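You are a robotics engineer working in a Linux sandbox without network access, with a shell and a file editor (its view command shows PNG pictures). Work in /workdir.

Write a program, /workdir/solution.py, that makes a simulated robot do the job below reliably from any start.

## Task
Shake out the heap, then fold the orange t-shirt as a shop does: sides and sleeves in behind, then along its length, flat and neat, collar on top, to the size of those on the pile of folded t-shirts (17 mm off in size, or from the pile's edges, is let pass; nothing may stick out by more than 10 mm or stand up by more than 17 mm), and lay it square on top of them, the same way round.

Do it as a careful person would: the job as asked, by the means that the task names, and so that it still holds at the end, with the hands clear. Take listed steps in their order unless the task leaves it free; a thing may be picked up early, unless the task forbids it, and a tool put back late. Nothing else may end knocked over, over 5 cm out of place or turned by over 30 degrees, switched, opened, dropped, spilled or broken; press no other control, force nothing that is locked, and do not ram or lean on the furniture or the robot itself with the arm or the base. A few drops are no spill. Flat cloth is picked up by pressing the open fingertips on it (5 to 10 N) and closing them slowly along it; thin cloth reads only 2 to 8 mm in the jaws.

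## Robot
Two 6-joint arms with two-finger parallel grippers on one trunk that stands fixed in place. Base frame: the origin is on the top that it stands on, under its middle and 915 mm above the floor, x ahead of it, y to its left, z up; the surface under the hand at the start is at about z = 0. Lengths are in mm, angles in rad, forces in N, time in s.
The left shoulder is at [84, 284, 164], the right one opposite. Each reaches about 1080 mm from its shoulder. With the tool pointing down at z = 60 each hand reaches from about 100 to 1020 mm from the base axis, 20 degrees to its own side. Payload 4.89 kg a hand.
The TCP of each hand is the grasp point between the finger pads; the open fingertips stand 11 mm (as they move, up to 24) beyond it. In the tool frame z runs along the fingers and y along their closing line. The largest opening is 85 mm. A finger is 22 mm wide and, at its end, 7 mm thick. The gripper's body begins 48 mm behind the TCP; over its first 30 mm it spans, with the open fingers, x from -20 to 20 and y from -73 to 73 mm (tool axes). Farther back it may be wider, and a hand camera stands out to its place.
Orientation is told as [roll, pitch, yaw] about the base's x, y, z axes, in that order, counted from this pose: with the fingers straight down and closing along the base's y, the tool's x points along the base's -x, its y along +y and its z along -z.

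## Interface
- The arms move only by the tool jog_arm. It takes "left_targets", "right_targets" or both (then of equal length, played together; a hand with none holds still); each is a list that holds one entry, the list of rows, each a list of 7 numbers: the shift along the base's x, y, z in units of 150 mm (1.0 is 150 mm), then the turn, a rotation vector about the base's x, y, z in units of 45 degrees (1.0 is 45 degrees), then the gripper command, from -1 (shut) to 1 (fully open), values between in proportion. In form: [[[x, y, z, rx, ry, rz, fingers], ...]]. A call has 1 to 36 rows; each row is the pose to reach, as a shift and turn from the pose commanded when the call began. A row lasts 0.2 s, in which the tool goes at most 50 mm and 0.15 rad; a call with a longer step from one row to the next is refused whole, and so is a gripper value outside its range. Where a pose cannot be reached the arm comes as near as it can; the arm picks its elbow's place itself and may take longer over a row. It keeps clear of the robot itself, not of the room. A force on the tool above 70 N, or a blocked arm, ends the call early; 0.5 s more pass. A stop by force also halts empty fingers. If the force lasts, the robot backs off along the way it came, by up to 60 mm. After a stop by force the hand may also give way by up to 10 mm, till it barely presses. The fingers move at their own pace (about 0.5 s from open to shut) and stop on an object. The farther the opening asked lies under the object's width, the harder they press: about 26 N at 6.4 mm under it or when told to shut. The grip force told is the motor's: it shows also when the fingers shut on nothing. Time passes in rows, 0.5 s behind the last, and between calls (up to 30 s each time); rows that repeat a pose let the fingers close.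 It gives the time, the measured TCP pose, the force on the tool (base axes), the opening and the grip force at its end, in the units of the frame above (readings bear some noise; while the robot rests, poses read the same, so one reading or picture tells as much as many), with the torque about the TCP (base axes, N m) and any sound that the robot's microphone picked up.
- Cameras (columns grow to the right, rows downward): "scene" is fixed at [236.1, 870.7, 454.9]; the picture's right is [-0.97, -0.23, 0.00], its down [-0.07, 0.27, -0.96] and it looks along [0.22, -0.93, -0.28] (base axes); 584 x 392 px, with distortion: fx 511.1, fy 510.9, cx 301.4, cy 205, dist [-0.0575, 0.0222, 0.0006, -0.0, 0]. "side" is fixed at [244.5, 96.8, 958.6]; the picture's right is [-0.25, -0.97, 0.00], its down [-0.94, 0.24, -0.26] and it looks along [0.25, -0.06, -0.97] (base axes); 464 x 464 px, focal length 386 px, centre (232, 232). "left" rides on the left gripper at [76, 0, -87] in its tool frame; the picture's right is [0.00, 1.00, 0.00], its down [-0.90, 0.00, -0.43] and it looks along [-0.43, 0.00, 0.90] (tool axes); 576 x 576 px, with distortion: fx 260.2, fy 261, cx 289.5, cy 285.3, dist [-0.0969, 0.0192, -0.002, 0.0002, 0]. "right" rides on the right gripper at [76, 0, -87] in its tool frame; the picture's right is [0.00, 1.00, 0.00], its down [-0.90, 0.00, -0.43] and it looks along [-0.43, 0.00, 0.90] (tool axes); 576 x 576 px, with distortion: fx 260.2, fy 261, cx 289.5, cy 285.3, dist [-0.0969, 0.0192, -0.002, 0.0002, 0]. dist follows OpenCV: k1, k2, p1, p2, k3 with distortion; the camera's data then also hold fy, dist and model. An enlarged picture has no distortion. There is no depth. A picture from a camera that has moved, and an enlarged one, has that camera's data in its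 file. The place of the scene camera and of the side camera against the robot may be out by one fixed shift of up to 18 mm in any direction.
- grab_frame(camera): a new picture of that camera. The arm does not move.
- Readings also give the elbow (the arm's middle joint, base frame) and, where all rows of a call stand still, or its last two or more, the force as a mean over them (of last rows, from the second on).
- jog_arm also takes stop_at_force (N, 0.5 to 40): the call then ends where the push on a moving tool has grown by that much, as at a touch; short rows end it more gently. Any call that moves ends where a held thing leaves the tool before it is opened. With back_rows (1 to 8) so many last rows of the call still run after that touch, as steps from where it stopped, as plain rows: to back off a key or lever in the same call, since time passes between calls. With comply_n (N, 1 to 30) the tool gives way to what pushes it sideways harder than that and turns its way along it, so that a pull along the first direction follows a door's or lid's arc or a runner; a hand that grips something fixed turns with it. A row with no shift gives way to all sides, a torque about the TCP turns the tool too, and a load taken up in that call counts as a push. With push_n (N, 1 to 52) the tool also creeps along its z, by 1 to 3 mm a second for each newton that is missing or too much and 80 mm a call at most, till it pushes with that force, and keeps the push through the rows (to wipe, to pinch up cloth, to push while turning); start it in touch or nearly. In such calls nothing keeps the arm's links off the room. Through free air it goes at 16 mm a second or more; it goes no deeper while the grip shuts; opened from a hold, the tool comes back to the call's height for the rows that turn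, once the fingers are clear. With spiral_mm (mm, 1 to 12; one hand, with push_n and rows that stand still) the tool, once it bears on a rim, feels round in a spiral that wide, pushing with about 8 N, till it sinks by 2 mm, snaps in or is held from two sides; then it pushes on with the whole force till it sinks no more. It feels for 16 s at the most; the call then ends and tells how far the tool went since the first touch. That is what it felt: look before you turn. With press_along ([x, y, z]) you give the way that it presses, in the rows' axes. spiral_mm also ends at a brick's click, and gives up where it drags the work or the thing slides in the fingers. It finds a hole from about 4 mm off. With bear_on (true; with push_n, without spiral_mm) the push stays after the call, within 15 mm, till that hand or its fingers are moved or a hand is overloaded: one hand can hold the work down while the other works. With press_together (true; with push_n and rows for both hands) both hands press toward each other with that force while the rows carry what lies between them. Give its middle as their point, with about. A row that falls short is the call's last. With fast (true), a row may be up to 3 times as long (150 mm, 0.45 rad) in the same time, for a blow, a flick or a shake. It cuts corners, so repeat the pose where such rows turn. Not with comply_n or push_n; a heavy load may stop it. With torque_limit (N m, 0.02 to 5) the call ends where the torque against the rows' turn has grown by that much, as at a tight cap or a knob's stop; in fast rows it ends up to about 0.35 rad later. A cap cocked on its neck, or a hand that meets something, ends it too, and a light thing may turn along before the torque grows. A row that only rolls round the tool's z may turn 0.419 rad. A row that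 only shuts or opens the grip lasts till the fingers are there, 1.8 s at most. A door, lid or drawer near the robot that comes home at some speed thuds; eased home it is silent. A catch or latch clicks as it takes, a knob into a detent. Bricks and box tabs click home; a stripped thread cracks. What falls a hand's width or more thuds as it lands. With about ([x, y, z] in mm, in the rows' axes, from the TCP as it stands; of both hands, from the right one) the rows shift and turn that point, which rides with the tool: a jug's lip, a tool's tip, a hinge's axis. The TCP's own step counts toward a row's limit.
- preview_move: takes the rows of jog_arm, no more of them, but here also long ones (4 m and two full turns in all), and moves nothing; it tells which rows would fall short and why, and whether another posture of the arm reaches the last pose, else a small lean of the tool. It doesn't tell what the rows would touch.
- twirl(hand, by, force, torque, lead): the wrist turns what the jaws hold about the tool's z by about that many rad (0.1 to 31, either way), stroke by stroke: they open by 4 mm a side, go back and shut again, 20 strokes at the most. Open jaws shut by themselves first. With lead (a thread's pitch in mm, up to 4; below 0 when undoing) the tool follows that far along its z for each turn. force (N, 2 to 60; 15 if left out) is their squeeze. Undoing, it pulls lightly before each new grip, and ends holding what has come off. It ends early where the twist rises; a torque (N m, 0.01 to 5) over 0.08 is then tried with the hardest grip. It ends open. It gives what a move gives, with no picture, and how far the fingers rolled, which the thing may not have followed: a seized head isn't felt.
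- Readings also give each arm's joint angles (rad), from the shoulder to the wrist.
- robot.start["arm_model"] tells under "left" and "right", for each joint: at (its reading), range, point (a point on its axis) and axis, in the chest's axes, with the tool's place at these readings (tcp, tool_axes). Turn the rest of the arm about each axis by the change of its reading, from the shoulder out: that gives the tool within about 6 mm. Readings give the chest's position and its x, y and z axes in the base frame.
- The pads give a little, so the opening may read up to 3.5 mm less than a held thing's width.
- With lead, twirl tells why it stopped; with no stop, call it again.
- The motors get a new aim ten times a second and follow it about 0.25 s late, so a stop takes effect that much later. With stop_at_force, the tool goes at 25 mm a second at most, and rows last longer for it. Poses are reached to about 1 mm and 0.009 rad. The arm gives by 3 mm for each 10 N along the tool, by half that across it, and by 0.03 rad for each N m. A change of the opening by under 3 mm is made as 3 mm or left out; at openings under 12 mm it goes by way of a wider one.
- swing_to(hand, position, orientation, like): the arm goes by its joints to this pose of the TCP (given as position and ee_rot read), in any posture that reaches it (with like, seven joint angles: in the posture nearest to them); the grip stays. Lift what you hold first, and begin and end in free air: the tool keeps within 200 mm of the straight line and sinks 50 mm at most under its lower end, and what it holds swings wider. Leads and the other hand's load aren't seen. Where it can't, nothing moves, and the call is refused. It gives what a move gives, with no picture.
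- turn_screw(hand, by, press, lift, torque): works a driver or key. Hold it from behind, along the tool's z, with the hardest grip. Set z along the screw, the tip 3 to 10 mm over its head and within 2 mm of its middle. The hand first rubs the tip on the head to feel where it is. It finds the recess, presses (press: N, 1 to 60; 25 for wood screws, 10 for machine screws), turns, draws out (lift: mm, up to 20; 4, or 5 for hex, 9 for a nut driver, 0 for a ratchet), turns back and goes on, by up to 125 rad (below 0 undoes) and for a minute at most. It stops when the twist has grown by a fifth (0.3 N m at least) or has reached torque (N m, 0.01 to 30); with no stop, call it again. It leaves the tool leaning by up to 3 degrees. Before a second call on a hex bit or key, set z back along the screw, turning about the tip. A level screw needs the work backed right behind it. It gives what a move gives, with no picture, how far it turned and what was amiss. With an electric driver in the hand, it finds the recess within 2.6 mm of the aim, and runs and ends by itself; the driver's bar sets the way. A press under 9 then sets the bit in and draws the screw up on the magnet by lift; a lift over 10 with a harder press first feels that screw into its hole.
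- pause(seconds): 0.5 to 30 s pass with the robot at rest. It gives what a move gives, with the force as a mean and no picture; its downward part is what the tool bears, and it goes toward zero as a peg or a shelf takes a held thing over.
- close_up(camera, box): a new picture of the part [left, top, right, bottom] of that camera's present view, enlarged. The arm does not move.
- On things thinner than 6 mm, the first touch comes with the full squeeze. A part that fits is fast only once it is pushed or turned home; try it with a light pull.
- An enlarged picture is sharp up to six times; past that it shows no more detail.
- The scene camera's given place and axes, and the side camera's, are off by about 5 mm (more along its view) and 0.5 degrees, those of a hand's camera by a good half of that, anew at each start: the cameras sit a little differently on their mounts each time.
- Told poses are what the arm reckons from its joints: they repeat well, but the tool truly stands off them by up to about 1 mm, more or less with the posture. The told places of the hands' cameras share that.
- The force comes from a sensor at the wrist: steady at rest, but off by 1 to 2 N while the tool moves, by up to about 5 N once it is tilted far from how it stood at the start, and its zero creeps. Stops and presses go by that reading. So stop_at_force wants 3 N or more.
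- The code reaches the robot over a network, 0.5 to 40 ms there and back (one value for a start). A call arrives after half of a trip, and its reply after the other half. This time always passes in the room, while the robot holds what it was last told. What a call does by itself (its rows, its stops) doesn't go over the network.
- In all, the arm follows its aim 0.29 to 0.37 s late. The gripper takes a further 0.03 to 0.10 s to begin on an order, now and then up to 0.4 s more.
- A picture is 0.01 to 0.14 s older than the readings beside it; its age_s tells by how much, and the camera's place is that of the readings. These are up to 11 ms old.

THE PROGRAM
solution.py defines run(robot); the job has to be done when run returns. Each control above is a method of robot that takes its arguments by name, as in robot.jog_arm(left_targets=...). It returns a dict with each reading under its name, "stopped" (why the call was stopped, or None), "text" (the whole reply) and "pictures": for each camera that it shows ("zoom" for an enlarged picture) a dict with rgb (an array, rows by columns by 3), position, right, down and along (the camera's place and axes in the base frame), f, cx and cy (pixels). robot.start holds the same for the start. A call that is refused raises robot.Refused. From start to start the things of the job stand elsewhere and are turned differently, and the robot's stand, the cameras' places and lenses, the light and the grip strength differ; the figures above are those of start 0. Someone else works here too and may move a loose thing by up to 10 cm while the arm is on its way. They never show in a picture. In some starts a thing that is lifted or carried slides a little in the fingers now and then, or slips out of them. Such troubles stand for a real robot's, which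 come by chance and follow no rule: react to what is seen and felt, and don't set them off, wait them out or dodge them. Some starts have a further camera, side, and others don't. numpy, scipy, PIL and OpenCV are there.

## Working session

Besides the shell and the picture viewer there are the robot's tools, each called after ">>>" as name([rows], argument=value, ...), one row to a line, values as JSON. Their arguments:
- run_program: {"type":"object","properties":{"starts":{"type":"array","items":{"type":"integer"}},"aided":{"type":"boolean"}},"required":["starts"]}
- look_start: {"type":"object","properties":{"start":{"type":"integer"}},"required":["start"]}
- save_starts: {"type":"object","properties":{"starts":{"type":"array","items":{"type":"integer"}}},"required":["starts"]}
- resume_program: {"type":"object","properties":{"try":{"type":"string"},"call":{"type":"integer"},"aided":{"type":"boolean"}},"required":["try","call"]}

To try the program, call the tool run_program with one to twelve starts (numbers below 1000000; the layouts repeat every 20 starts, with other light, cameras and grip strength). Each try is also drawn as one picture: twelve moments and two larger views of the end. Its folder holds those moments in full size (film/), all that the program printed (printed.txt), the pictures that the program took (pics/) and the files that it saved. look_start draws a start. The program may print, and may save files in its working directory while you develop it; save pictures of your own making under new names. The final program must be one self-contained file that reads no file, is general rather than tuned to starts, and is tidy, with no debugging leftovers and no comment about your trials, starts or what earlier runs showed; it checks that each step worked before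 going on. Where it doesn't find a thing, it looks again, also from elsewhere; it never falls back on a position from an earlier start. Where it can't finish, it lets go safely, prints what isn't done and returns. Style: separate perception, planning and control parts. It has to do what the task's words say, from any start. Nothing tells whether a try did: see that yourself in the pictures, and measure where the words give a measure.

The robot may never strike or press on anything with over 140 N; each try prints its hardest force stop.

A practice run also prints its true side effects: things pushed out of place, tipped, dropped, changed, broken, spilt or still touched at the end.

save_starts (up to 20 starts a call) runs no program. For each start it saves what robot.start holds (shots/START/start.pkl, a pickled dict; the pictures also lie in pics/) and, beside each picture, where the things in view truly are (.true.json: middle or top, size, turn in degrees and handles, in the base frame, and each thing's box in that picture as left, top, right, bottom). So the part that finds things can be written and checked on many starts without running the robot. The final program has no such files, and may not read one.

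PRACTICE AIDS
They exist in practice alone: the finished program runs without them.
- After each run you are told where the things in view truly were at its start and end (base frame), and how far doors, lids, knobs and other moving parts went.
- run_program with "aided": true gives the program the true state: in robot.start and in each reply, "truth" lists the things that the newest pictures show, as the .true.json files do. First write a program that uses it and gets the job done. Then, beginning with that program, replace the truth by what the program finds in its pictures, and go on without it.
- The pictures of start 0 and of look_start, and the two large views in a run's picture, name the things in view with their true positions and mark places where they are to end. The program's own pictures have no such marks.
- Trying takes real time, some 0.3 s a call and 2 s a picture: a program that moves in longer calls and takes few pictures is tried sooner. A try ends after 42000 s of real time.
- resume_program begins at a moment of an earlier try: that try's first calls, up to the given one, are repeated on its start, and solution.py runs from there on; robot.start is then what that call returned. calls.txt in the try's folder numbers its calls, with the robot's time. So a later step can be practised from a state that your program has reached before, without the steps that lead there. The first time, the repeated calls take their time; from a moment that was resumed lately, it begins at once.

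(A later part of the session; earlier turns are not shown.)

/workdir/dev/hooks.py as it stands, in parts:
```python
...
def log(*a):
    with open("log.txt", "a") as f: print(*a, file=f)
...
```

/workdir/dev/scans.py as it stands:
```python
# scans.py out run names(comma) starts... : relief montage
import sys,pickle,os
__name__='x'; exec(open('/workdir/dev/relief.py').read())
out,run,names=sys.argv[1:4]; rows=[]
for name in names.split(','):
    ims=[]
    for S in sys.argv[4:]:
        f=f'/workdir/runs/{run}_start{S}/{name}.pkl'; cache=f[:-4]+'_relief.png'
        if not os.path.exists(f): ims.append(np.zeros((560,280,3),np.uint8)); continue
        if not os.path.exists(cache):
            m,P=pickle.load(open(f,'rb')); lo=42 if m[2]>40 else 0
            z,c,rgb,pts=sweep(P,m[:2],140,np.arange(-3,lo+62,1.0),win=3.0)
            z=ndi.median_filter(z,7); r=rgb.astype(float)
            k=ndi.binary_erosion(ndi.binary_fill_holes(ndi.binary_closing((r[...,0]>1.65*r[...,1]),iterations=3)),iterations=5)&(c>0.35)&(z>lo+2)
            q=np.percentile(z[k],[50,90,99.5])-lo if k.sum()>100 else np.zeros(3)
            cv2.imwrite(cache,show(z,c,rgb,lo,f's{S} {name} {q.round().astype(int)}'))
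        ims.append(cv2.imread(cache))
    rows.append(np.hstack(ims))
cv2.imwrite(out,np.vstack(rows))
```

>>> run_program(starts=[0,2,4,7,9,15,5,10,11,16,6,13], aided=true)

```text
start 0: the program ran to its end; ended at 72 s after 43 calls; force stops 0; side effects: none; picture: runs/016_start0/film.png
truly, at the start (base frame, mm): orange t-shirt middle [358.0, 80.0, 35.0], its own corners (two of the hem, then the upper outer ends) [[402.0, 73.0, 1.0], [352.0, 53.0, 2.0], [242.0, 70.0, 1.0], [398.0, 138.0, 1.0]], the middle of its top edge [329.0, 81.0, 56.0], 18% lying open; salad spinner lid middle [578.0, 530.0, 148.0], turned to -0.0 degrees (shut 0.0, open 100.0); salad spinner crank middle [580.0, 375.0, 69.0], turned to -0.0 degrees (shut 0.0, open 360.0); nutcracker lever middle [832.0, 358.0, 245.0], turned to 85.0 degrees (shut 0.0, open 85.0); salad spinner basket middle [580.0, 530.0, 63.0], turned to 0.0 degrees (shut 0.0, open 90.0); salad spinner middle [580.0, 522.0, 70.0], turned -90.0 degrees; paper towel roll middle [792.0, 495.0, 140.0], turned -3.0 degrees; walnut middle [680.0, 289.0, 14.0], turned -80.0 degrees; sealed box of foil sheets middle [765.0, -100.0, 45.0], turned -76.0 degrees; ramekin middle [592.0, -240.0, 23.0], turned -102.0 degrees; walnut middle [697.0, 217.0, 14.0], turned -59.0 degrees; walnut middle [674.0, 141.0, 14.0], turned 8.0 degrees; nutcracker middle [825.0, 255.0, 37.0], turned -4.0 degrees; folded blue t-shirt middle [299.0, 514.0, 31.0], turned -85.0 degrees; folded green t-shirt middle [304.0, 513.0, 10.0], turned -86.0 degrees
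truly, at the end (base frame, mm): orange t-shirt middle [341.0, 43.0, 4.0], its own corners (two of the hem, then the upper outer ends) [[569.0, 201.0, 2.0], [566.0, -116.0, 8.0], [234.0, -191.0, 5.0], [248.0, 208.0, 1.0]], the middle of its top edge [140.0, 49.0, 2.0], 97% lying open; walnut middle [674.0, 141.0, 14.0], turned 8.0 degrees; walnut middle [697.0, 217.0, 14.0], turned -59.0 degrees; walnut middle [680.0, 289.0, 14.0], turned -80.0 degrees; salad spinner crank middle [580.0, 375.0, 69.0], turned to -0.0 degrees (shut 0.0, open 360.0); nutcracker middle [825.0, 255.0, 37.0], turned -4.0 degrees; folded blue t-shirt middle [299.0, 514.0, 31.0], turned -85.0 degrees; folded green t-shirt middle [304.0, 513.0, 10.0], turned -87.0 degrees; sealed box of foil sheets middle [765.0, -100.0, 45.0], turned -76.0 degrees; salad spinner middle [580.0, 522.0, 70.0], turned -90.0 degrees; salad spinner basket middle [580.0, 530.0, 63.0], turned to 0.0 degrees (shut 0.0, open 90.0); salad spinner lid middle [578.0, 530.0, 148.0], turned to -0.0 degrees (shut 0.0, open 100.0); nutcracker lever middle [832.0, 358.0, 245.0], turned to 85.0 degrees (shut 0.0, open 85.0); ramekin middle [592.0, -240.0, 23.0], turned -102.0 degrees; paper towel roll middle [792.0, 495.0, 140.0], turned -3.0 degrees
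truly, parts that move: salad spinner lid turns from 0 (shut) to 100 (open) degrees: -0 at the start, -0 to -0 on the way, -0 at the end; salad spinner crank turns from 0 (shut) to 360 (open) degrees: -0 at the start, -0 to -0 on the way, -0 at the end; nutcracker lever turns from 0 (shut) to 85 (open) degrees: 85 at the start, 85 to 85 on the way, 85 at the end; salad spinner basket turns from 0 (shut) to 90 (open) degrees: 0 at the start, 0 to 0 on the way, 0 at the end; hand coffee mill crank turns from 0 (shut) to 360 (open) degrees: 0 at the start, 0 to 0 on the way, 0 at the end; hand coffee mill grounds drawer slides from 0 (shut) to 75 (open) mm: 0 at the start, 0 to 0 on the way, 0 at the end
Not done: stopped in row 4 (right hand): the held thing left the tool; the commanded pose is now the measured one

start 2: the program ran to its end; ended at 157 s after 97 calls; force stops 0; side effects: none; picture: runs/016_start2/film.png
truly, at the start (base frame, mm): orange t-shirt middle [354.0, 77.0, 32.0], its own corners (two of the hem, then the upper outer ends) [[350.0, 156.0, 1.0], [358.0, 84.0, 1.0], [256.0, 28.0, 1.0], [431.0, 132.0, 1.0]], the middle of its top edge [332.0, -7.0, 5.0], 21% lying open; salad spinner lid middle [578.0, 530.0, 148.0], turned to -0.0 degrees (shut 0.0, open 100.0); salad spinner crank middle [580.0, 375.0, 69.0], turned to -0.0 degrees (shut 0.0, open 360.0); salad spinner basket middle [580.0, 530.0, 63.0], turned to 0.0 degrees (shut 0.0, open 90.0); salad spinner middle [580.0, 522.0, 70.0], turned -90.0 degrees; nutcracker lever middle [825.0, 384.0, 245.0], turned to 85.0 degrees (shut 0.0, open 85.0); ramekin middle [571.0, -223.0, 23.0], turned -116.0 degrees; paper towel roll middle [810.0, 509.0, 140.0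], turned -2.0 degrees; sealed box of foil sheets middle [765.0, -100.0, 45.0], turned -76.0 degrees; walnut middle [658.0, 289.0, 14.0], turned -74.0 degrees; walnut middle [694.0, 209.0, 14.0], turned -62.0 degrees; folded blue t-shirt middle [273.0, 518.0, 31.0], turned -109.0 degrees; rinsed brussels sprout middle [782.0, 624.0, 16.0], turned 5.0 degrees; hand coffee mill crank middle [465.0, 810.0, 169.0], turned to 0.0 degrees (shut 0.0, open 360.0); folded green t-shirt middle [272.0, 514.0, 10.0], turned -111.0 degrees; nutcracker middle [826.0, 281.0, 37.0], turned 1.0 degrees
truly, at the end (base frame, mm): orange t-shirt middle [480.0, 50.0, 14.0], its own corners (two of the hem, then the upper outer ends) [[583.0, 65.0, 15.0], [597.0, -19.0, 16.0], [464.0, 59.0, 6.0], [481.0, 119.0, 15.0]], the middle of its top edge [543.0, 37.0, 36.0], 30% lying open; hand coffee mill crank middle [465.0, 810.0, 169.0], turned to 0.0 degrees (shut 0.0, open 360.0); salad spinner lid middle [578.0, 530.0, 148.0], turned to -0.0 degrees (shut 0.0, open 100.0); lid middle [265.0, 760.0, 56.0], turned -90.0 degrees; folded blue t-shirt middle [273.0, 519.0, 31.0], turned -109.0 degrees; salad spinner basket middle [580.0, 530.0, 63.0], turned to 0.0 degrees (shut 0.0, open 90.0); salad spinner middle [580.0, 522.0, 70.0], turned -90.0 degrees; lid middle [280.0, 910.0, 119.0], turned -90.0 degrees; folded green t-shirt middle [272.0, 514.0, 10.0], turned -111.0 degrees; snap lid tub middle [265.0, 760.0, 29.0], turned -90.0 degrees; hand coffee mill middle [530.0, 810.0, 74.0], turned -90.0 degrees; hand coffee mill grounds drawer middle [502.0, 810.0, 35.0], slid to 0.0 (shut 0.0, open 75.0)
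truly, parts that move: salad spinner lid turns from 0 (shut) to 100 (open) degrees: -0 at the start, -0 to -0 on the way, -0 at the end; salad spinner crank turns from 0 (shut) to 360 (open) degrees: -0 at the start, -0 to -0 on the way, -0 at the end; salad spinner basket turns from 0 (shut) to 90 (open) degrees: 0 at the start, 0 to 0 on the way, 0 at the end; nutcracker lever turns from 0 (shut) to 85 (open) degrees: 85 at the start, 85 to 85 on the way, 85 at the end; hand coffee mill crank turns from 0 (shut) to 360 (open) degrees: 0 at the start, 0 to 0 on the way, 0 at the end; hand coffee mill grounds drawer slides from 0 (shut) to 75 (open) mm: 0 at the start, 0 to 0 on the way, 0 at the end
Not done: the arms cannot reach the shirt

start 4: the program ran to its end; ended at 184 s after 129 calls; force stops 0; side effects: none; picture: runs/016_start4/film.png
truly, at the start (base frame, mm): orange t-shirt middle [332.0, 80.0, 35.0], its own corners (two of the hem, then the upper outer ends) [[288.0, 87.0, 1.0], [338.0, 107.0, 2.0], [448.0, 89.0, 1.0], [292.0, 22.0, 1.0]], the middle of its top edge [362.0, 79.0, 56.0], 18% lying open; salad spinner lid middle [578.0, 530.0, 148.0], turned to -0.0 degrees (shut 0.0, open 100.0); salad spinner crank middle [580.0, 375.0, 69.0], turned to -0.0 degrees (shut 0.0, open 360.0); salad spinner basket middle [580.0, 530.0, 63.0], turned to 0.0 degrees (shut 0.0, open 90.0); salad spinner middle [580.0, 522.0, 70.0], turned -90.0 degrees; nutcracker lever middle [827.0, 362.0, 245.0], turned to 85.0 degrees (shut 0.0, open 85.0); walnut middle [665.0, 292.0, 14.0], turned -57.0 degrees; sealed box of foil sheets middle [765.0, -100.0, 45.0], turned -76.0 degrees; paper towel roll middle [809.0, 497.0, 140.0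], turned -1.0 degrees; ramekin middle [540.0, -270.0, 23.0], turned -103.0 degrees; walnut middle [687.0, 141.0, 14.0], turned 1.0 degrees; walnut middle [686.0, 211.0, 14.0], turned -31.0 degrees; folded blue t-shirt middle [284.0, 533.0, 31.0], turned -103.0 degrees; folded green t-shirt middle [284.0, 525.0, 10.0], turned -105.0 degrees; nutcracker middle [826.0, 259.0, 37.0], turned -1.0 degrees
truly, at the end (base frame, mm): orange t-shirt middle [272.0, 537.0, 54.0], its own corners (two of the hem, then the upper outer ends) [[390.0, 542.0, 48.0], [368.0, 447.0, 53.0], [241.0, 526.0, 48.0], [270.0, 495.0, 54.0]], the middle of its top edge [363.0, 513.0, 60.0], 28% lying open; salad spinner crank middle [580.0, 375.0, 69.0], turned to -0.0 degrees (shut 0.0, open 360.0); salad spinner lid middle [578.0, 530.0, 148.0], turned to -0.0 degrees (shut 0.0, open 100.0); walnut middle [665.0, 292.0, 14.0], turned -57.0 degrees; walnut middle [686.0, 211.0, 14.0], turned -31.0 degrees; salad spinner middle [580.0, 522.0, 70.0], turned -90.0 degrees; salad spinner basket middle [580.0, 530.0, 63.0], turned to 0.0 degrees (shut 0.0, open 90.0); walnut middle [687.0, 141.0, 14.0], turned 1.0 degrees; folded blue t-shirt middle [286.0, 533.0, 31.0], turned -104.0 degrees; folded green t-shirt middle [285.0, 525.0, 10.0], turned -105.0 degrees; nutcracker lever middle [827.0, 362.0, 245.0], turned to 85.0 degrees (shut 0.0, open 85.0)
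truly, parts that move: salad spinner lid turns from 0 (shut) to 100 (open) degrees: -0 at the start, -0 to -0 on the way, -0 at the end; salad spinner crank turns from 0 (shut) to 360 (open) degrees: -0 at the start, -0 to -0 on the way, -0 at the end; salad spinner basket turns from 0 (shut) to 90 (open) degrees: 0 at the start, 0 to 0 on the way, 0 at the end; nutcracker lever turns from 0 (shut) to 85 (open) degrees: 85 at the start, 85 to 85 on the way, 85 at the end; hand coffee mill crank turns from 0 (shut) to 360 (open) degrees: 0 at the start, 0 to 0 on the way, 0 at the end; hand coffee mill grounds drawer slides from 0 (shut) to 75 (open) mm: 0 at the start, 0 to 0 on the way, 0 at the end

start 7: the program ran to its end; ended at 202 s after 138 calls; force stops 0; side effects: none; picture: runs/016_start7/film.png
truly, at the start (base frame, mm): orange t-shirt middle [336.0, 83.0, 32.0], its own corners (two of the hem, then the upper outer ends) [[340.0, 4.0, 1.0], [332.0, 76.0, 1.0], [434.0, 132.0, 1.0], [259.0, 28.0, 1.0]], the middle of its top edge [358.0, 167.0, 5.0], 21% lying open; salad spinner lid middle [578.0, 530.0, 148.0], turned to -0.0 degrees (shut 0.0, open 100.0); salad spinner crank middle [580.0, 375.0, 69.0], turned to -0.0 degrees (shut 0.0, open 360.0); salad spinner basket middle [580.0, 530.0, 63.0], turned to 0.0 degrees (shut 0.0, open 90.0); salad spinner middle [580.0, 522.0, 70.0], turned -90.0 degrees; nutcracker lever middle [824.0, 374.0, 245.0], turned to 85.0 degrees (shut 0.0, open 85.0); paper towel roll middle [790.0, 501.0, 140.0], turned -1.0 degrees; sealed box of foil sheets middle [765.0, -100.0, 45.0], turned -76.0 degrees; ramekin middle [582.0, -240.0, 23.0], turned -79.0 degrees; folded blue t-shirt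 middle [305.0, 506.0, 31.0], turned -86.0 degrees; walnut middle [707.0, 128.0, 14.0], turned -10.0 degrees; hand coffee mill crank middle [465.0, 810.0, 169.0], turned to 0.0 degrees (shut 0.0, open 360.0); walnut middle [659.0, 272.0, 14.0], turned -75.0 degrees; folded green t-shirt middle [309.0, 504.0, 10.0], turned -87.0 degrees; walnut middle [687.0, 206.0, 14.0], turned -50.0 degrees
truly, at the end (base frame, mm): orange t-shirt middle [302.0, 479.0, 60.0], its own corners (two of the hem, then the upper outer ends) [[363.0, 411.0, 27.0], [377.0, 455.0, 46.0], [304.0, 478.0, 53.0], [293.0, 515.0, 53.0]], the middle of its top edge [418.0, 512.0, 43.0], 28% lying open; salad spinner crank middle [580.0, 375.0, 69.0], turned to -0.0 degrees (shut 0.0, open 360.0); salad spinner lid middle [578.0, 530.0, 148.0], turned to -0.0 degrees (shut 0.0, open 100.0); walnut middle [659.0, 272.0, 14.0], turned -75.0 degrees; folded blue t-shirt middle [305.0, 506.0, 31.0], turned -86.0 degrees; walnut middle [687.0, 206.0, 14.0], turned -50.0 degrees; salad spinner middle [580.0, 522.0, 70.0], turned -90.0 degrees; salad spinner basket middle [580.0, 530.0, 63.0], turned to 0.0 degrees (shut 0.0, open 90.0); folded green t-shirt middle [309.0, 504.0, 10.0], turned -87.0 degrees; walnut middle [707.0, 128.0, 14.0], turned -10.0 degrees; nutcracker lever middle [824.0, 374.0, 245.0], turned to 85.0 degrees (shut 0.0, open 85.0)
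truly, parts that move: salad spinner lid turns from 0 (shut) to 100 (open) degrees: -0 at the start, -0 to -0 on the way, -0 at the end; salad spinner crank turns from 0 (shut) to 360 (open) degrees: -0 at the start, -0 to -0 on the way, -0 at the end; salad spinner basket turns from 0 (shut) to 90 (open) degrees: 0 at the start, 0 to 0 on the way, 0 at the end; nutcracker lever turns from 0 (shut) to 85 (open) degrees: 85 at the start, 85 to 85 on the way, 85 at the end; hand coffee mill crank turns from 0 (shut) to 360 (open) degrees: 0 at the start, 0 to 0 on the way, 0 at the end; hand coffee mill grounds drawer slides from 0 (shut) to 75 (open) mm: 0 at the start, 0 to 0 on the way, 0 at the end

start 9: the program ran to its end; ended at 136 s after 111 calls; force stops 0; side effects: none; picture: runs/016_start9/film.png
truly, at the start (base frame, mm): orange t-shirt middle [358.0, 80.0, 35.0], its own corners (two of the hem, then the upper outer ends) [[402.0, 73.0, 1.0], [352.0, 53.0, 2.0], [242.0, 71.0, 1.0], [398.0, 138.0, 1.0]], the middle of its top edge [329.0, 81.0, 56.0], 18% lying open; nutcracker lever middle [816.0, 350.0, 245.0], turned to 85.0 degrees (shut 0.0, open 85.0); salad spinner crank middle [580.0, 375.0, 69.0], turned to -0.0 degrees (shut 0.0, open 360.0); salad spinner lid middle [578.0, 530.0, 148.0], turned to -0.0 degrees (shut 0.0, open 100.0); paper towel roll middle [805.0, 501.0, 140.0], turned -10.0 degrees; salad spinner middle [580.0, 522.0, 70.0], turned -90.0 degrees; salad spinner basket middle [580.0, 530.0, 63.0], turned to 0.0 degrees (shut 0.0, open 90.0); walnut middle [684.0, 279.0, 14.0], turned -67.0 degrees; walnut middle [687.0, 206.0, 14.0], turned -50.0 degrees; nutcracker middle [815.0, 247.0, 37.0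], turned -1.0 degrees; walnut middle [673.0, 136.0, 14.0], turned -9.0 degrees; ramekin middle [582.0, -243.0, 23.0], turned -65.0 degrees; sealed box of foil sheets middle [765.0, -100.0, 45.0], turned -76.0 degrees; folded blue t-shirt middle [291.0, 510.0, 31.0], turned -96.0 degrees; folded green t-shirt middle [292.0, 500.0, 10.0], turned -97.0 degrees
truly, at the end (base frame, mm): orange t-shirt middle [280.0, 514.0, 55.0], its own corners (two of the hem, then the upper outer ends) [[387.0, 538.0, 57.0], [371.0, 463.0, 52.0], [274.0, 504.0, 47.0], [300.0, 554.0, 50.0]], the middle of its top edge [387.0, 507.0, 47.0], 27% lying open; salad spinner crank middle [580.0, 375.0, 69.0], turned to -0.0 degrees (shut 0.0, open 360.0); salad spinner lid middle [578.0, 530.0, 148.0], turned to -0.0 degrees (shut 0.0, open 100.0); walnut middle [684.0, 279.0, 14.0], turned -67.0 degrees; walnut middle [687.0, 206.0, 14.0], turned -50.0 degrees; folded blue t-shirt middle [292.0, 510.0, 31.0], turned -96.0 degrees; walnut middle [673.0, 136.0, 14.0], turned -9.0 degrees; salad spinner middle [580.0, 522.0, 70.0], turned -90.0 degrees; salad spinner basket middle [580.0, 530.0, 63.0], turned to 0.0 degrees (shut 0.0, open 90.0); folded green t-shirt middle [292.0, 500.0, 10.0], turned -97.0 degrees; nutcracker lever middle [816.0, 350.0, 245.0], turned to 85.0 degrees (shut 0.0, open 85.0)
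truly, parts that move: nutcracker lever turns from 0 (shut) to 85 (open) degrees: 85 at the start, 85 to 85 on the way, 85 at the end; salad spinner crank turns from 0 (shut) to 360 (open) degrees: -0 at the start, -0 to -0 on the way, -0 at the end; salad spinner lid turns from 0 (shut) to 100 (open) degrees: -0 at the start, -0 to -0 on the way, -0 at the end; salad spinner basket turns from 0 (shut) to 90 (open) degrees: 0 at the start, 0 to 0 on the way, 0 at the end; hand coffee mill crank turns from 0 (shut) to 360 (open) degrees: 0 at the start, 0 to 0 on the way, 0 at the end; hand coffee mill grounds drawer slides from 0 (shut) to 75 (open) mm: 0 at the start, 0 to 0 on the way, 0 at the end

start 15: the program ran to its end; ended at 124 s after 79 calls; force stops 0; side effects: none; picture: runs/016_start15/film.png
truly, at the start (base frame, mm): orange t-shirt middle [354.0, 77.0, 32.0], its own corners (two of the hem, then the upper outer ends) [[350.0, 156.0, 1.0], [358.0, 84.0, 1.0], [256.0, 28.0, 1.0], [431.0, 132.0, 1.0]], the middle of its top edge [332.0, -7.0, 5.0], 21% lying open; salad spinner lid middle [578.0, 530.0, 148.0], turned to -0.0 degrees (shut 0.0, open 100.0); salad spinner crank middle [580.0, 375.0, 69.0], turned to -0.0 degrees (shut 0.0, open 360.0); nutcracker lever middle [834.0, 361.0, 245.0], turned to 85.0 degrees (shut 0.0, open 85.0); ramekin middle [584.0, -208.0, 23.0], turned -97.0 degrees; salad spinner basket middle [580.0, 530.0, 63.0], turned to 0.0 degrees (shut 0.0, open 90.0); salad spinner middle [580.0, 522.0, 70.0], turned -90.0 degrees; sealed box of foil sheets middle [765.0, -100.0, 45.0], turned -76.0 degrees; walnut middle [664.0, 280.0, 14.0], turned -88.0 degrees; walnut middle [670.0,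 212.0, 14.0], turned -55.0 degrees; paper towel roll middle [846.0, 499.0, 140.0], turned 1.0 degrees; folded blue t-shirt middle [305.0, 526.0, 31.0], turned -92.0 degrees; folded green t-shirt middle [306.0, 520.0, 10.0], turned -93.0 degrees; walnut middle [674.0, 145.0, 14.0], turned -11.0 degrees
truly, at the end (base frame, mm): orange t-shirt middle [485.0, 48.0, 14.0], its own corners (two of the hem, then the upper outer ends) [[607.0, 70.0, 10.0], [599.0, -7.0, 16.0], [475.0, 69.0, 10.0], [480.0, 72.0, 5.0]], the middle of its top edge [573.0, 36.0, 6.0], 28% lying open; hand coffee mill crank middle [465.0, 810.0, 169.0], turned to 0.0 degrees (shut 0.0, open 360.0); salad spinner lid middle [578.0, 530.0, 148.0], turned to -0.0 degrees (shut 0.0, open 100.0); lid middle [265.0, 760.0, 56.0], turned -90.0 degrees; folded blue t-shirt middle [305.0, 526.0, 31.0], turned -92.0 degrees; salad spinner basket middle [580.0, 530.0, 63.0], turned to 0.0 degrees (shut 0.0, open 90.0); folded green t-shirt middle [306.0, 520.0, 10.0], turned -93.0 degrees; salad spinner middle [580.0, 522.0, 70.0], turned -90.0 degrees; lid middle [280.0, 910.0, 119.0], turned -90.0 degrees; snap lid tub middle [265.0, 760.0, 29.0], turned -90.0 degrees; hand coffee mill middle [530.0, 810.0, 74.0], turned -90.0 degrees; hand coffee mill grounds drawer middle [502.0, 810.0, 35.0], slid to 0.0 (shut 0.0, open 75.0)
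truly, parts that move: salad spinner lid turns from 0 (shut) to 100 (open) degrees: -0 at the start, -0 to -0 on the way, -0 at the end; salad spinner crank turns from 0 (shut) to 360 (open) degrees: -0 at the start, -0 to -0 on the way, -0 at the end; nutcracker lever turns from 0 (shut) to 85 (open) degrees: 85 at the start, 85 to 85 on the way, 85 at the end; salad spinner basket turns from 0 (shut) to 90 (open) degrees: 0 at the start, 0 to 0 on the way, 0 at the end; hand coffee mill crank turns from 0 (shut) to 360 (open) degrees: 0 at the start, 0 to 0 on the way, 0 at the end; hand coffee mill grounds drawer slides from 0 (shut) to 75 (open) mm: 0 at the start, 0 to 0 on the way, 0 at the end
Not done: the arms cannot reach the shirt

start 5: the program ran to its end; ended at 142 s after 117 calls; force stops 1, the hardest at 70 N; side effects: none; picture: runs/016_start5/film.png
truly, at the start (base frame, mm): orange t-shirt middle [332.0, 80.0, 35.0], its own corners (two of the hem, then the upper outer ends) [[288.0, 87.0, 1.0], [338.0, 107.0, 2.0], [448.0, 89.0, 1.0], [292.0, 22.0, 1.0]], the middle of its top edge [362.0, 79.0, 56.0], 18% lying open; salad spinner crank middle [580.0, 375.0, 69.0], turned to -0.0 degrees (shut 0.0, open 360.0); salad spinner lid middle [578.0, 530.0, 148.0], turned to -0.0 degrees (shut 0.0, open 100.0); salad spinner middle [580.0, 522.0, 70.0], turned -90.0 degrees; salad spinner basket middle [580.0, 530.0, 63.0], turned to 0.0 degrees (shut 0.0, open 90.0); nutcracker lever middle [835.0, 382.0, 245.0], turned to 85.0 degrees (shut 0.0, open 85.0); sealed box of foil sheets middle [765.0, -100.0, 45.0], turned -76.0 degrees; ramekin middle [554.0, -256.0, 23.0], turned -72.0 degrees; walnut middle [662.0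, 122.0, 14.0], turned -21.0 degrees; walnut middle [704.0, 273.0, 14.0], turned -111.0 degrees; walnut middle [687.0, 206.0, 14.0], turned -50.0 degrees; folded blue t-shirt middle [300.0, 500.0, 31.0], turned -100.0 degrees; paper towel roll middle [819.0, 512.0, 140.0], turned 2.0 degrees; folded green t-shirt middle [300.0, 489.0, 10.0], turned -101.0 degrees
truly, at the end (base frame, mm): orange t-shirt middle [336.0, 11.0, 7.0], its own corners (two of the hem, then the upper outer ends) [[235.0, -218.0, 29.0], [411.0, -58.0, 9.0], [250.0, 241.0, 13.0], [525.0, -90.0, 7.0]], the middle of its top edge [431.0, 144.0, 2.0], 60% lying open; folded blue t-shirt middle [300.0, 500.0, 31.0], turned -100.0 degrees; folded green t-shirt middle [300.0, 489.0, 10.0], turned -101.0 degrees; ramekin middle [554.0, -256.0, 23.0], turned -72.0 degrees; salad spinner crank middle [580.0, 375.0, 69.0], turned to -0.0 degrees (shut 0.0, open 360.0); salad spinner middle [580.0, 522.0, 70.0], turned -90.0 degrees; walnut middle [662.0, 122.0, 14.0], turned -21.0 degrees; salad spinner basket middle [580.0, 530.0, 63.0], turned to 0.0 degrees (shut 0.0, open 90.0); salad spinner lid middle [578.0, 530.0, 148.0], turned to -0.0 degrees (shut 0.0, open 100.0); walnut middle [687.0, 206.0, 14.0], turned -50.0 degrees
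truly, parts that move: salad spinner crank turns from 0 (shut) to 360 (open) degrees: -0 at the start, -0 to -0 on the way, -0 at the end; salad spinner lid turns from 0 (shut) to 100 (open) degrees: -0 at the start, -0 to -0 on the way, -0 at the end; salad spinner basket turns from 0 (shut) to 90 (open) degrees: 0 at the start, 0 to 0 on the way, 0 at the end; nutcracker lever turns from 0 (shut) to 85 (open) degrees: 85 at the start, 85 to 85 on the way, 85 at the end; hand coffee mill crank turns from 0 (shut) to 360 (open) degrees: 0 at the start, 0 to 0 on the way, 0 at the end; hand coffee mill grounds drawer slides from 0 (shut) to 75 (open) mm: 0 at the start, 0 to 0 on the way, 0 at the end
Not done: the shirt does not lie flat

start 10: the program ran to its end; ended at 142 s after 111 calls; force stops 0; side effects: none; picture: runs/016_start10/film.png
truly, at the start (base frame, mm): orange t-shirt middle [336.0, 83.0, 32.0], its own corners (two of the hem, then the upper outer ends) [[340.0, 4.0, 1.0], [332.0, 76.0, 1.0], [434.0, 132.0, 1.0], [259.0, 28.0, 1.0]], the middle of its top edge [358.0, 167.0, 5.0], 21% lying open; salad spinner lid middle [578.0, 530.0, 148.0], turned to -0.0 degrees (shut 0.0, open 100.0); salad spinner crank middle [580.0, 375.0, 69.0], turned to -0.0 degrees (shut 0.0, open 360.0); salad spinner basket middle [580.0, 530.0, 63.0], turned to 0.0 degrees (shut 0.0, open 90.0); salad spinner middle [580.0, 522.0, 70.0], turned -90.0 degrees; nutcracker lever middle [829.0, 372.0, 245.0], turned to 85.0 degrees (shut 0.0, open 85.0); ramekin middle [586.0, -217.0, 23.0], turned -89.0 degrees; paper towel roll middle [817.0, 499.0, 140.0], turned -1.0 degrees; sealed box of foil sheets middle [765.0, -100.0, 45.0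], turned -76.0 degrees; folded blue t-shirt middle [304.0, 499.0, 31.0], turned -86.0 degrees; walnut middle [697.0, 273.0, 14.0], turned -78.0 degrees; folded green t-shirt middle [309.0, 497.0, 10.0], turned -87.0 degrees; walnut middle [687.0, 206.0, 14.0], turned -50.0 degrees
truly, at the end (base frame, mm): orange t-shirt middle [302.0, 502.0, 55.0], its own corners (two of the hem, then the upper outer ends) [[397.0, 546.0, 71.0], [419.0, 471.0, 60.0], [284.0, 562.0, 51.0], [310.0, 547.0, 53.0]], the middle of its top edge [401.0, 491.0, 54.0], 26% lying open; salad spinner crank middle [580.0, 375.0, 69.0], turned to -0.0 degrees (shut 0.0, open 360.0); salad spinner lid middle [578.0, 530.0, 148.0], turned to -0.0 degrees (shut 0.0, open 100.0); folded blue t-shirt middle [304.0, 499.0, 31.0], turned -86.0 degrees; walnut middle [687.0, 206.0, 14.0], turned -50.0 degrees; salad spinner middle [580.0, 522.0, 70.0], turned -90.0 degrees; walnut middle [697.0, 273.0, 14.0], turned -78.0 degrees; folded green t-shirt middle [309.0, 497.0, 10.0], turned -87.0 degrees; salad spinner basket middle [580.0, 530.0, 63.0], turned to 0.0 degrees (shut 0.0, open 90.0); walnut middle [706.0, 148.0, 14.0], turned -8.0 degrees; nutcracker lever middle [829.0, 372.0, 245.0], turned to 85.0 degrees (shut 0.0, open 85.0)
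truly, parts that move: salad spinner lid turns from 0 (shut) to 100 (open) degrees: -0 at the start, -0 to -0 on the way, -0 at the end; salad spinner crank turns from 0 (shut) to 360 (open) degrees: -0 at the start, -0 to -0 on the way, -0 at the end; salad spinner basket turns from 0 (shut) to 90 (open) degrees: 0 at the start, 0 to 0 on the way, 0 at the end; nutcracker lever turns from 0 (shut) to 85 (open) degrees: 85 at the start, 85 to 85 on the way, 85 at the end; hand coffee mill crank turns from 0 (shut) to 360 (open) degrees: 0 at the start, 0 to 0 on the way, 0 at the end; hand coffee mill grounds drawer slides from 0 (shut) to 75 (open) mm: 0 at the start, 0 to 0 on the way, 0 at the end

start 11: the program ran to its end; ended at 136 s after 111 calls; force stops 0; side effects: none; picture: runs/016_start11/film.png
truly, at the start (base frame, mm): orange t-shirt middle [358.0, 80.0, 35.0], its own corners (two of the hem, then the upper outer ends) [[402.0, 73.0, 1.0], [352.0, 53.0, 2.0], [242.0, 71.0, 1.0], [398.0, 138.0, 1.0]], the middle of its top edge [329.0, 81.0, 56.0], 18% lying open; salad spinner lid middle [578.0, 530.0, 148.0], turned to -0.0 degrees (shut 0.0, open 100.0); salad spinner crank middle [580.0, 375.0, 69.0], turned to -0.0 degrees (shut 0.0, open 360.0); ramekin middle [569.0, -214.0, 23.0], turned -85.0 degrees; salad spinner basket middle [580.0, 530.0, 63.0], turned to 0.0 degrees (shut 0.0, open 90.0); salad spinner middle [580.0, 522.0, 70.0], turned -90.0 degrees; nutcracker lever middle [819.0, 367.0, 245.0], turned to 85.0 degrees (shut 0.0, open 85.0); sealed box of foil sheets middle [765.0, -100.0, 45.0], turned -76.0 degrees; walnut middle [698.0, 286.0, 14.0], turned -73.0 degrees; paper towel roll middle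 [832.0, 502.0, 140.0], turned -1.0 degrees; walnut middle [666.0, 214.0, 14.0], turned -40.0 degrees; folded blue t-shirt middle [283.0, 502.0, 31.0], turned -100.0 degrees; folded green t-shirt middle [284.0, 491.0, 10.0], turned -101.0 degrees; walnut middle [663.0, 153.0, 14.0], turned -6.0 degrees; nutcracker middle [817.0, 264.0, 37.0], turned -1.0 degrees
truly, at the end (base frame, mm): orange t-shirt middle [256.0, 529.0, 55.0], its own corners (two of the hem, then the upper outer ends) [[393.0, 540.0, 62.0], [362.0, 424.0, 52.0], [165.0, 506.0, 1.0], [254.0, 538.0, 58.0]], the middle of its top edge [309.0, 608.0, 55.0], 32% lying open; salad spinner crank middle [580.0, 375.0, 69.0], turned to -0.0 degrees (shut 0.0, open 360.0); salad spinner lid middle [578.0, 530.0, 148.0], turned to -0.0 degrees (shut 0.0, open 100.0); walnut middle [666.0, 214.0, 14.0], turned -40.0 degrees; walnut middle [663.0, 153.0, 14.0], turned -6.0 degrees; folded blue t-shirt middle [284.0, 502.0, 31.0], turned -100.0 degrees; salad spinner middle [580.0, 522.0, 70.0], turned -90.0 degrees; walnut middle [698.0, 286.0, 14.0], turned -73.0 degrees; salad spinner basket middle [580.0, 530.0, 63.0], turned to 0.0 degrees (shut 0.0, open 90.0); folded green t-shirt middle [284.0, 491.0, 10.0], turned -101.0 degrees; nutcracker lever middle [819.0, 367.0, 245.0], turned to 85.0 degrees (shut 0.0, open 85.0)
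truly, parts that move: salad spinner lid turns from 0 (shut) to 100 (open) degrees: -0 at the start, -0 to -0 on the way, -0 at the end; salad spinner crank turns from 0 (shut) to 360 (open) degrees: -0 at the start, -0 to -0 on the way, -0 at the end; salad spinner basket turns from 0 (shut) to 90 (open) degrees: 0 at the start, 0 to 0 on the way, 0 at the end; nutcracker lever turns from 0 (shut) to 85 (open) degrees: 85 at the start, 85 to 85 on the way, 85 at the end; hand coffee mill crank turns from 0 (shut) to 360 (open) degrees: 0 at the start, 0 to 0 on the way, 0 at the end; hand coffee mill grounds drawer slides from 0 (shut) to 75 (open) mm: 0 at the start, 0 to 0 on the way, 0 at the end

start 16: the program ran to its end; ended at 154 s after 100 calls; force stops 0; side effects: none; picture: runs/016_start16/film.png
truly, at the start (base frame, mm): orange t-shirt middle [354.0, 77.0, 32.0], its own corners (two of the hem, then the upper outer ends) [[350.0, 156.0, 1.0], [358.0, 84.0, 1.0], [256.0, 28.0, 1.0], [431.0, 132.0, 1.0]], the middle of its top edge [332.0, -7.0, 5.0], 21% lying open; salad spinner crank middle [580.0, 375.0, 69.0], turned to -0.0 degrees (shut 0.0, open 360.0); salad spinner lid middle [578.0, 530.0, 148.0], turned to -0.0 degrees (shut 0.0, open 100.0); walnut middle [664.0, 290.0, 14.0], turned -97.0 degrees; nutcracker lever middle [821.0, 363.0, 245.0], turned to 85.0 degrees (shut 0.0, open 85.0); salad spinner middle [580.0, 522.0, 70.0], turned -90.0 degrees; salad spinner basket middle [580.0, 530.0, 63.0], turned to 0.0 degrees (shut 0.0, open 90.0); walnut middle [678.0, 212.0, 14.0], turned -16.0 degrees; walnut middle [691.0, 154.0, 14.0], turned -8.0 degrees; paper towel roll middle [808.0, 501.0, 140.0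], turned 2.0 degrees; sealed box of foil sheets middle [765.0, -100.0, 45.0], turned -76.0 degrees; ramekin middle [575.0, -257.0, 23.0], turned -84.0 degrees; nutcracker middle [822.0, 260.0, 37.0], turned 0.0 degrees; folded blue t-shirt middle [275.0, 532.0, 31.0], turned -67.0 degrees; folded green t-shirt middle [278.0, 527.0, 10.0], turned -69.0 degrees
truly, at the end (base frame, mm): orange t-shirt middle [472.0, 41.0, 13.0], its own corners (two of the hem, then the upper outer ends) [[573.0, 87.0, 5.0], [561.0, -10.0, 9.0], [478.0, 58.0, 12.0], [490.0, 1.0, 11.0]], the middle of its top edge [587.0, 47.0, 10.0], 29% lying open; hand coffee mill crank middle [465.0, 810.0, 169.0], turned to 0.0 degrees (shut 0.0, open 360.0); salad spinner lid middle [578.0, 530.0, 148.0], turned to -0.0 degrees (shut 0.0, open 100.0); lid middle [265.0, 760.0, 56.0], turned -90.0 degrees; folded blue t-shirt middle [275.0, 532.0, 31.0], turned -67.0 degrees; salad spinner basket middle [580.0, 530.0, 63.0], turned to 0.0 degrees (shut 0.0, open 90.0); salad spinner middle [580.0, 522.0, 70.0], turned -90.0 degrees; folded green t-shirt middle [279.0, 527.0, 10.0], turned -69.0 degrees; lid middle [280.0, 910.0, 119.0], turned -90.0 degrees; snap lid tub middle [265.0, 760.0, 29.0], turned -90.0 degrees; hand coffee mill middle [530.0, 810.0, 74.0], turned -90.0 degrees; hand coffee mill grounds drawer middle [502.0, 810.0, 35.0], slid to 0.0 (shut 0.0, open 75.0)
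truly, parts that move: salad spinner crank turns from 0 (shut) to 360 (open) degrees: -0 at the start, -0 to -0 on the way, -0 at the end; salad spinner lid turns from 0 (shut) to 100 (open) degrees: -0 at the start, -0 to -0 on the way, -0 at the end; nutcracker lever turns from 0 (shut) to 85 (open) degrees: 85 at the start, 85 to 85 on the way, 85 at the end; salad spinner basket turns from 0 (shut) to 90 (open) degrees: 0 at the start, 0 to 0 on the way, 0 at the end; hand coffee mill crank turns from 0 (shut) to 360 (open) degrees: 0 at the start, 0 to 0 on the way, 0 at the end; hand coffee mill grounds drawer slides from 0 (shut) to 75 (open) mm: 0 at the start, 0 to 0 on the way, 0 at the end
Not done: the arms cannot reach the shirt

start 6: the program ran to its end; ended at 237 s after 163 calls; force stops 0; side effects: none; picture: runs/016_start6/film.png
truly, at the start (base frame, mm): orange t-shirt middle [332.0, 80.0, 35.0], its own corners (two of the hem, then the upper outer ends) [[288.0, 87.0, 1.0], [338.0, 107.0, 2.0], [448.0, 89.0, 1.0], [292.0, 22.0, 1.0]], the middle of its top edge [362.0, 79.0, 56.0], 18% lying open; ramekin middle [559.0, -247.0, 23.0], turned -75.0 degrees; sealed box of foil sheets middle [765.0, -100.0, 45.0], turned -76.0 degrees; salad spinner crank middle [580.0, 375.0, 69.0], turned to -0.0 degrees (shut 0.0, open 360.0); salad spinner lid middle [578.0, 530.0, 148.0], turned to -0.0 degrees (shut 0.0, open 100.0); salad spinner basket middle [580.0, 530.0, 63.0], turned to 0.0 degrees (shut 0.0, open 90.0); salad spinner middle [580.0, 522.0, 70.0], turned -90.0 degrees; nutcracker lever middle [838.0, 363.0, 245.0], turned to 85.0 degrees (shut 0.0, open 85.0); walnut middle [677.0, 279.0, 14.0], turned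 -73.0 degrees; folded blue t-shirt middle [270.0, 503.0, 31.0], turned -89.0 degrees; walnut middle [687.0, 206.0, 14.0], turned -50.0 degrees; walnut middle [658.0, 144.0, 14.0], turned -5.0 degrees; folded green t-shirt middle [272.0, 498.0, 10.0], turned -91.0 degrees
truly, at the end (base frame, mm): orange t-shirt middle [259.0, 510.0, 54.0], its own corners (two of the hem, then the upper outer ends) [[361.0, 547.0, 56.0], [354.0, 437.0, 51.0], [279.0, 440.0, 59.0], [250.0, 565.0, 51.0]], the middle of its top edge [369.0, 525.0, 48.0], 29% lying open; salad spinner crank middle [580.0, 375.0, 69.0], turned to -0.0 degrees (shut 0.0, open 360.0); salad spinner lid middle [578.0, 530.0, 148.0], turned to -0.0 degrees (shut 0.0, open 100.0); walnut middle [677.0, 279.0, 14.0], turned -73.0 degrees; walnut middle [658.0, 144.0, 14.0], turned -5.0 degrees; walnut middle [687.0, 206.0, 14.0], turned -50.0 degrees; folded blue t-shirt middle [271.0, 503.0, 31.0], turned -90.0 degrees; salad spinner middle [580.0, 522.0, 70.0], turned -90.0 degrees; salad spinner basket middle [580.0, 530.0, 63.0], turned to 0.0 degrees (shut 0.0, open 90.0); folded green t-shirt middle [273.0, 498.0, 10.0], turned -91.0 degrees; nutcracker lever middle [838.0, 363.0, 245.0], turned to 85.0 degrees (shut 0.0, open 85.0)
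truly, parts that move: salad spinner crank turns from 0 (shut) to 360 (open) degrees: -0 at the start, -0 to -0 on the way, -0 at the end; salad spinner lid turns from 0 (shut) to 100 (open) degrees: -0 at the start, -0 to -0 on the way, -0 at the end; salad spinner basket turns from 0 (shut) to 90 (open) degrees: 0 at the start, 0 to 0 on the way, 0 at the end; nutcracker lever turns from 0 (shut) to 85 (open) degrees: 85 at the start, 85 to 85 on the way, 85 at the end; hand coffee mill crank turns from 0 (shut) to 360 (open) degrees: 0 at the start, 0 to 0 on the way, 0 at the end; hand coffee mill grounds drawer slides from 0 (shut) to 75 (open) mm: 0 at the start, 0 to 0 on the way, 0 at the end

start 13: the program ran to its end; ended at 203 s after 138 calls; force stops 0; side effects: none; picture: runs/016_start13/film.png
truly, at the start (base frame, mm): orange t-shirt middle [336.0, 83.0, 32.0], its own corners (two of the hem, then the upper outer ends) [[340.0, 4.0, 1.0], [332.0, 76.0, 1.0], [434.0, 132.0, 1.0], [259.0, 28.0, 1.0]], the middle of its top edge [358.0, 167.0, 5.0], 21% lying open; salad spinner lid middle [578.0, 530.0, 148.0], turned to -0.0 degrees (shut 0.0, open 100.0); salad spinner crank middle [580.0, 375.0, 69.0], turned to -0.0 degrees (shut 0.0, open 360.0); salad spinner basket middle [580.0, 530.0, 63.0], turned to 0.0 degrees (shut 0.0, open 90.0); salad spinner middle [580.0, 522.0, 70.0], turned -90.0 degrees; nutcracker lever middle [810.0, 358.0, 245.0], turned to 85.0 degrees (shut 0.0, open 85.0); paper towel roll middle [800.0, 485.0, 140.0], turned -2.0 degrees; ramekin middle [552.0, -221.0, 23.0], turned -81.0 degrees; sealed box of foil sheets middle [765.0, -100.0, 45.0], turned -76.0 degrees; walnut middle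 [684.0, 271.0, 14.0], turned -82.0 degrees; walnut middle [675.0, 124.0, 14.0], turned -18.0 degrees; walnut middle [687.0, 206.0, 14.0], turned -50.0 degrees; folded blue t-shirt middle [296.0, 527.0, 31.0], turned -106.0 degrees; hand coffee mill crank middle [465.0, 810.0, 169.0], turned to 0.0 degrees (shut 0.0, open 360.0); folded green t-shirt middle [295.0, 521.0, 10.0], turned -108.0 degrees; nutcracker middle [814.0, 255.0, 37.0], turned 2.0 degrees
truly, at the end (base frame, mm): orange t-shirt middle [283.0, 532.0, 54.0], its own corners (two of the hem, then the upper outer ends) [[410.0, 537.0, 53.0], [378.0, 454.0, 62.0], [245.0, 526.0, 48.0], [279.0, 492.0, 63.0]], the middle of its top edge [379.0, 510.0, 52.0], 28% lying open; salad spinner crank middle [580.0, 375.0, 69.0], turned to -0.0 degrees (shut 0.0, open 360.0); salad spinner lid middle [578.0, 530.0, 148.0], turned to -0.0 degrees (shut 0.0, open 100.0); walnut middle [684.0, 271.0, 14.0], turned -82.0 degrees; walnut middle [687.0, 206.0, 14.0], turned -50.0 degrees; salad spinner middle [580.0, 522.0, 70.0], turned -90.0 degrees; salad spinner basket middle [580.0, 530.0, 63.0], turned to 0.0 degrees (shut 0.0, open 90.0); walnut middle [675.0, 124.0, 14.0], turned -18.0 degrees; folded blue t-shirt middle [301.0, 528.0, 31.0], turned -109.0 degrees; nutcracker lever middle [810.0, 358.0, 245.0], turned to 85.0 degrees (shut 0.0, open 85.0); folded green t-shirt middle [300.0, 524.0, 10.0], turned -110.0 degrees
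truly, parts that move: salad spinner lid turns from 0 (shut) to 100 (open) degrees: -0 at the start, -0 to -0 on the way, -0 at the end; salad spinner crank turns from 0 (shut) to 360 (open) degrees: -0 at the start, -0 to -0 on the way, -0 at the end; salad spinner basket turns from 0 (shut) to 90 (open) degrees: 0 at the start, 0 to 0 on the way, 0 at the end; nutcracker lever turns from 0 (shut) to 85 (open) degrees: 85 at the start, 85 to 85 on the way, 85 at the end; hand coffee mill crank turns from 0 (shut) to 360 (open) degrees: 0 at the start, 0 to 0 on the way, 0 at the end; hand coffee mill grounds drawer slides from 0 (shut) to 75 (open) mm: 0 at the start, 0 to 0 on the way, 0 at the end
```

```bash
cd /workdir; cat > dev/ov.sh <<'E'
#!/bin/sh
# overview of a batch: ov.sh RUN
for d in /workdir/runs/$1_start*; do echo "== ${d##*start}: $(head -1 $d/log.txt | cut -c1-100)"; grep -E '^  v|SETBACK|no plan|Traceback' $d/log.txt | cut -c1-90 | sed 's/^ *v[0-9]* s[0-9]* //' | tr '\n' '|' | cut -c1-${2:-700}; echo; done
E
chmod +x dev/ov.sh; dev/ov.sh 016; python3 dev/scans.py /tmp/m.png 016 strip,packet,laid 4 7 9 10 11 6 13
```

```text
== 0: rise 0.75 wipe 0.0 rest 16.0 bite 22.0 (0.14, 0.22)
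v1  Dangle|v2  h320 12 [-1  0]|v3 m1038 b102 s77 f0 h416 3 [1 0]|v4 m1194 b8 s50 f0 side 1 90 Fold|SETBACK-retry grip|SETBACK stopped in row 4 (right hand): the held thing left the tool; the commanded pose is|

== 10: rise 0.45 wipe 0.0 rest 22.0 bite 27.0 (0.16, 0.22)
v1  Dangle|v2  h320 8 [-1  0]|v3 m822 b143 s109 f0 h416 2 [1 0]|v4 m1386 b6 s59 f0 side 1 90 Fold|v5  side -1 81 Fold|v6 strip 174 x 437 ->218 Fold|v7 packet 182 x 209|v8 185 x 210 off 5 -1 0|

== 11: rise 0.28 wipe 0.0 rest 22.0 bite 22.0 (0.14, 0.22)
v1  Dangle|v2  h320 11 [-1  0]|v3 m972 b64 s50 f0 h416 4 [1 0]|v4 m1200 b13 s59 f0 side 1 90 Fold|v5  side -1 88 Fold|v6 strip 190 x 437 ->220 Fold|v7 packet 200 x 211|v8 203 x 241 off -16 8 -8|

== 13: rise 0.28 wipe 20.0 rest 22.0 bite 27.0 (0.16, 0.22)
v1  Dangle|v2  h320 6 [-1  0]|v3 m828 b136 s99 f0 h416 -1 [1 0]|v4 m1230 b5 s48 f1 h416 75 [0 1]|v5 m1248 b5 s54 f1 h416 106 [1 0]|v6 m930 b38 s82 f0 h416 3 [1 0]|v7 m1320 b7 s56 f0 side 1 91 Fold|v8  side -1 90 Fold|v9 strip 184 x 444 ->222 Fold|v10 packet 192 x 214|v11 189 x 205 off 2 -1 -3|

== 15: rise 0.28 wipe 20.0 rest 16.0 bite 17.0 (0.14, 0.22)
v1  Dangle|v2  h320 -3 [-1  0]|v3 m798 b141 s102 f0 h416 0 [1 0]|v4 m1374 b6 s57 f0 side 1 91 Fold|v5  side -1 88 Fold|v6 strip 181 x 439 ->221 Fold|v7 packet 189 x 219|    no plan|SETBACK the arms cannot reach the shirt|

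== 16: rise 0.75 wipe 20.0 rest 22.0 bite 17.0 (0.14, 0.22)
v1  Dangle|v2  h320 2 [-1  0]|v3 m672 b197 s76 f0 h380 -57 [0 1]|v4 m960 b13 s83 f1 h416 -80 [1 0]|v5 m1116 b16 s65 f0 h416 -3 [1 0]|v6 m1152 b19 s64 f0 side 1 90 Fold|v7  side -1 95 Fold|v8 strip 188 x 439 ->221 Fold|v9 packet 200 x 215|    no plan|SETBACK the arms cannot reach the shirt|

== 2: rise 0.45 wipe 0.0 rest 16.0 bite 17.0 (0.14, 0.22)
v1  Dangle|v2  h320 -3 [-1  0]|v3 m660 b193 s80 f0 h380 -55 [0 1]|v4 m1074 b20 s67 f1 h416 -81 [1 0]|v5 m906 b24 s39 f0 h416 -3 [1 0]|v6 m1182 b12 s62 f0 side 1 91 Fold|v7  side -1 95 Fold|v8 strip 191 x 446 ->219 Fold|v9 packet 198 x 220|    no plan|SETBACK the arms cannot reach the shirt|

== 4: rise 0.28 wipe 0.0 rest 16.0 bite 22.0 (0.1, 0.12)
v1  Dangle|v2  h320 -11 [-1  0]|v3 m822 b165 s51 f0 h380 -58 [0 1]|v4 m654 b29 s80 f0 h380 -3 [0 1]|v5 m900 b14 s85 f0 h416 98 [1 0]|v6 m1212 b10 s60 f0 side 1 91 Fold|v7  side -1 97 Fold|v8 strip 185 x 429 ->222 Fold|v9 packet 194 x 211|v10 201 x 202 off 2 3 -3|

== 5: rise 0.75 wipe 0.0 rest 22.0 bite 22.0 (0.1, 0.12)
v1  Dangle|v2  h320 5 [-1  0]|v3 m744 b159 s98 f1 h394 134 [0 1]|    no plan|v4 m516 b72 s103 f1 Dangle|v5  h320 9 [-1  0]|v6 m390 b176 s179 f1 Dangle|SETBACK stopped in row 5 (right hand): the force on the tool passed its limit at 70 N (the|v7 m432 b178 s179 f1 Dangle|SETBACK out of reach|    no plan|SETBACK the arms cannot reach the shirt|    no plan|SETBACK the arms cannot reach the shirt|    no plan|SETBACK the arms cannot reach the shirt|v8 m438 b178 s180 f1 Dangle|v9  h320 3 [-1  0]|SETBACK the shirt does not lie flat|

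== 6: rise 0.45 wipe 20.0 rest 22.0 bite 22.0 (0.1, 0.12)
v1  Dangle|v2  h320 7 [-1  0]|v3 m756 b163 s103 f0 h389 -50 [0 1]|    no plan|v4 m534 b37 s117 f0 Dangle|v5  h320 -6 [-1  0]|v6 m444 b180 s143 f0 Dangle|v7  h320 -1 [-1  0]|v8 m846 b205 s29 f0 h380 44 [0 1]|v9 m966 b15 s59 f0 h416 97 [1 0]|v10 m1182 b8 s60 f0 side 1 92 Fold|v11  side -1 103 Fold|v12 strip 192 x 440 ->223 Fold|v13 packet 198 x 223|v14 204 x 228 off -7 0 -2|

== 7: rise 0.75 wipe 20.0 rest 16.0 bite 27.0 (0.16, 0.22)
v1  Dangle|v2  h320 2 [-1  0]|v3 m786 b143 s106 f0 h416 -3 [1 0]|v4 m1158 b9 s23 f1 h416 75 [0 1]|v5 m1368 b6 s39 f1 h416 108 [1 0]|v6 m1098 b20 s51 f0 h416 -3 [1 0]|v7 m1056 b18 s61 f0 side 1 92 Fold|v8  side -1 90 Fold|v9 strip 193 x 445 ->225 Fold|v10 packet 200 x 230|v11 221 x 216 off 13 -17 -5|

== 9: rise 0.45 wipe 20.0 rest 16.0 bite 22.0 (0.14, 0.22)
v1  Dangle|v2  h320 5 [-1  0]|v3 m990 b120 s83 f0 h416 2 [1 0]|v4 m1308 b3 s52 f0 side 1 90 Fold|v5  side -1 89 Fold|v6 strip 180 x 438 ->219 Fold|v7 packet 187 x 212|v8 188 x 218 off -2 -0 0|
```

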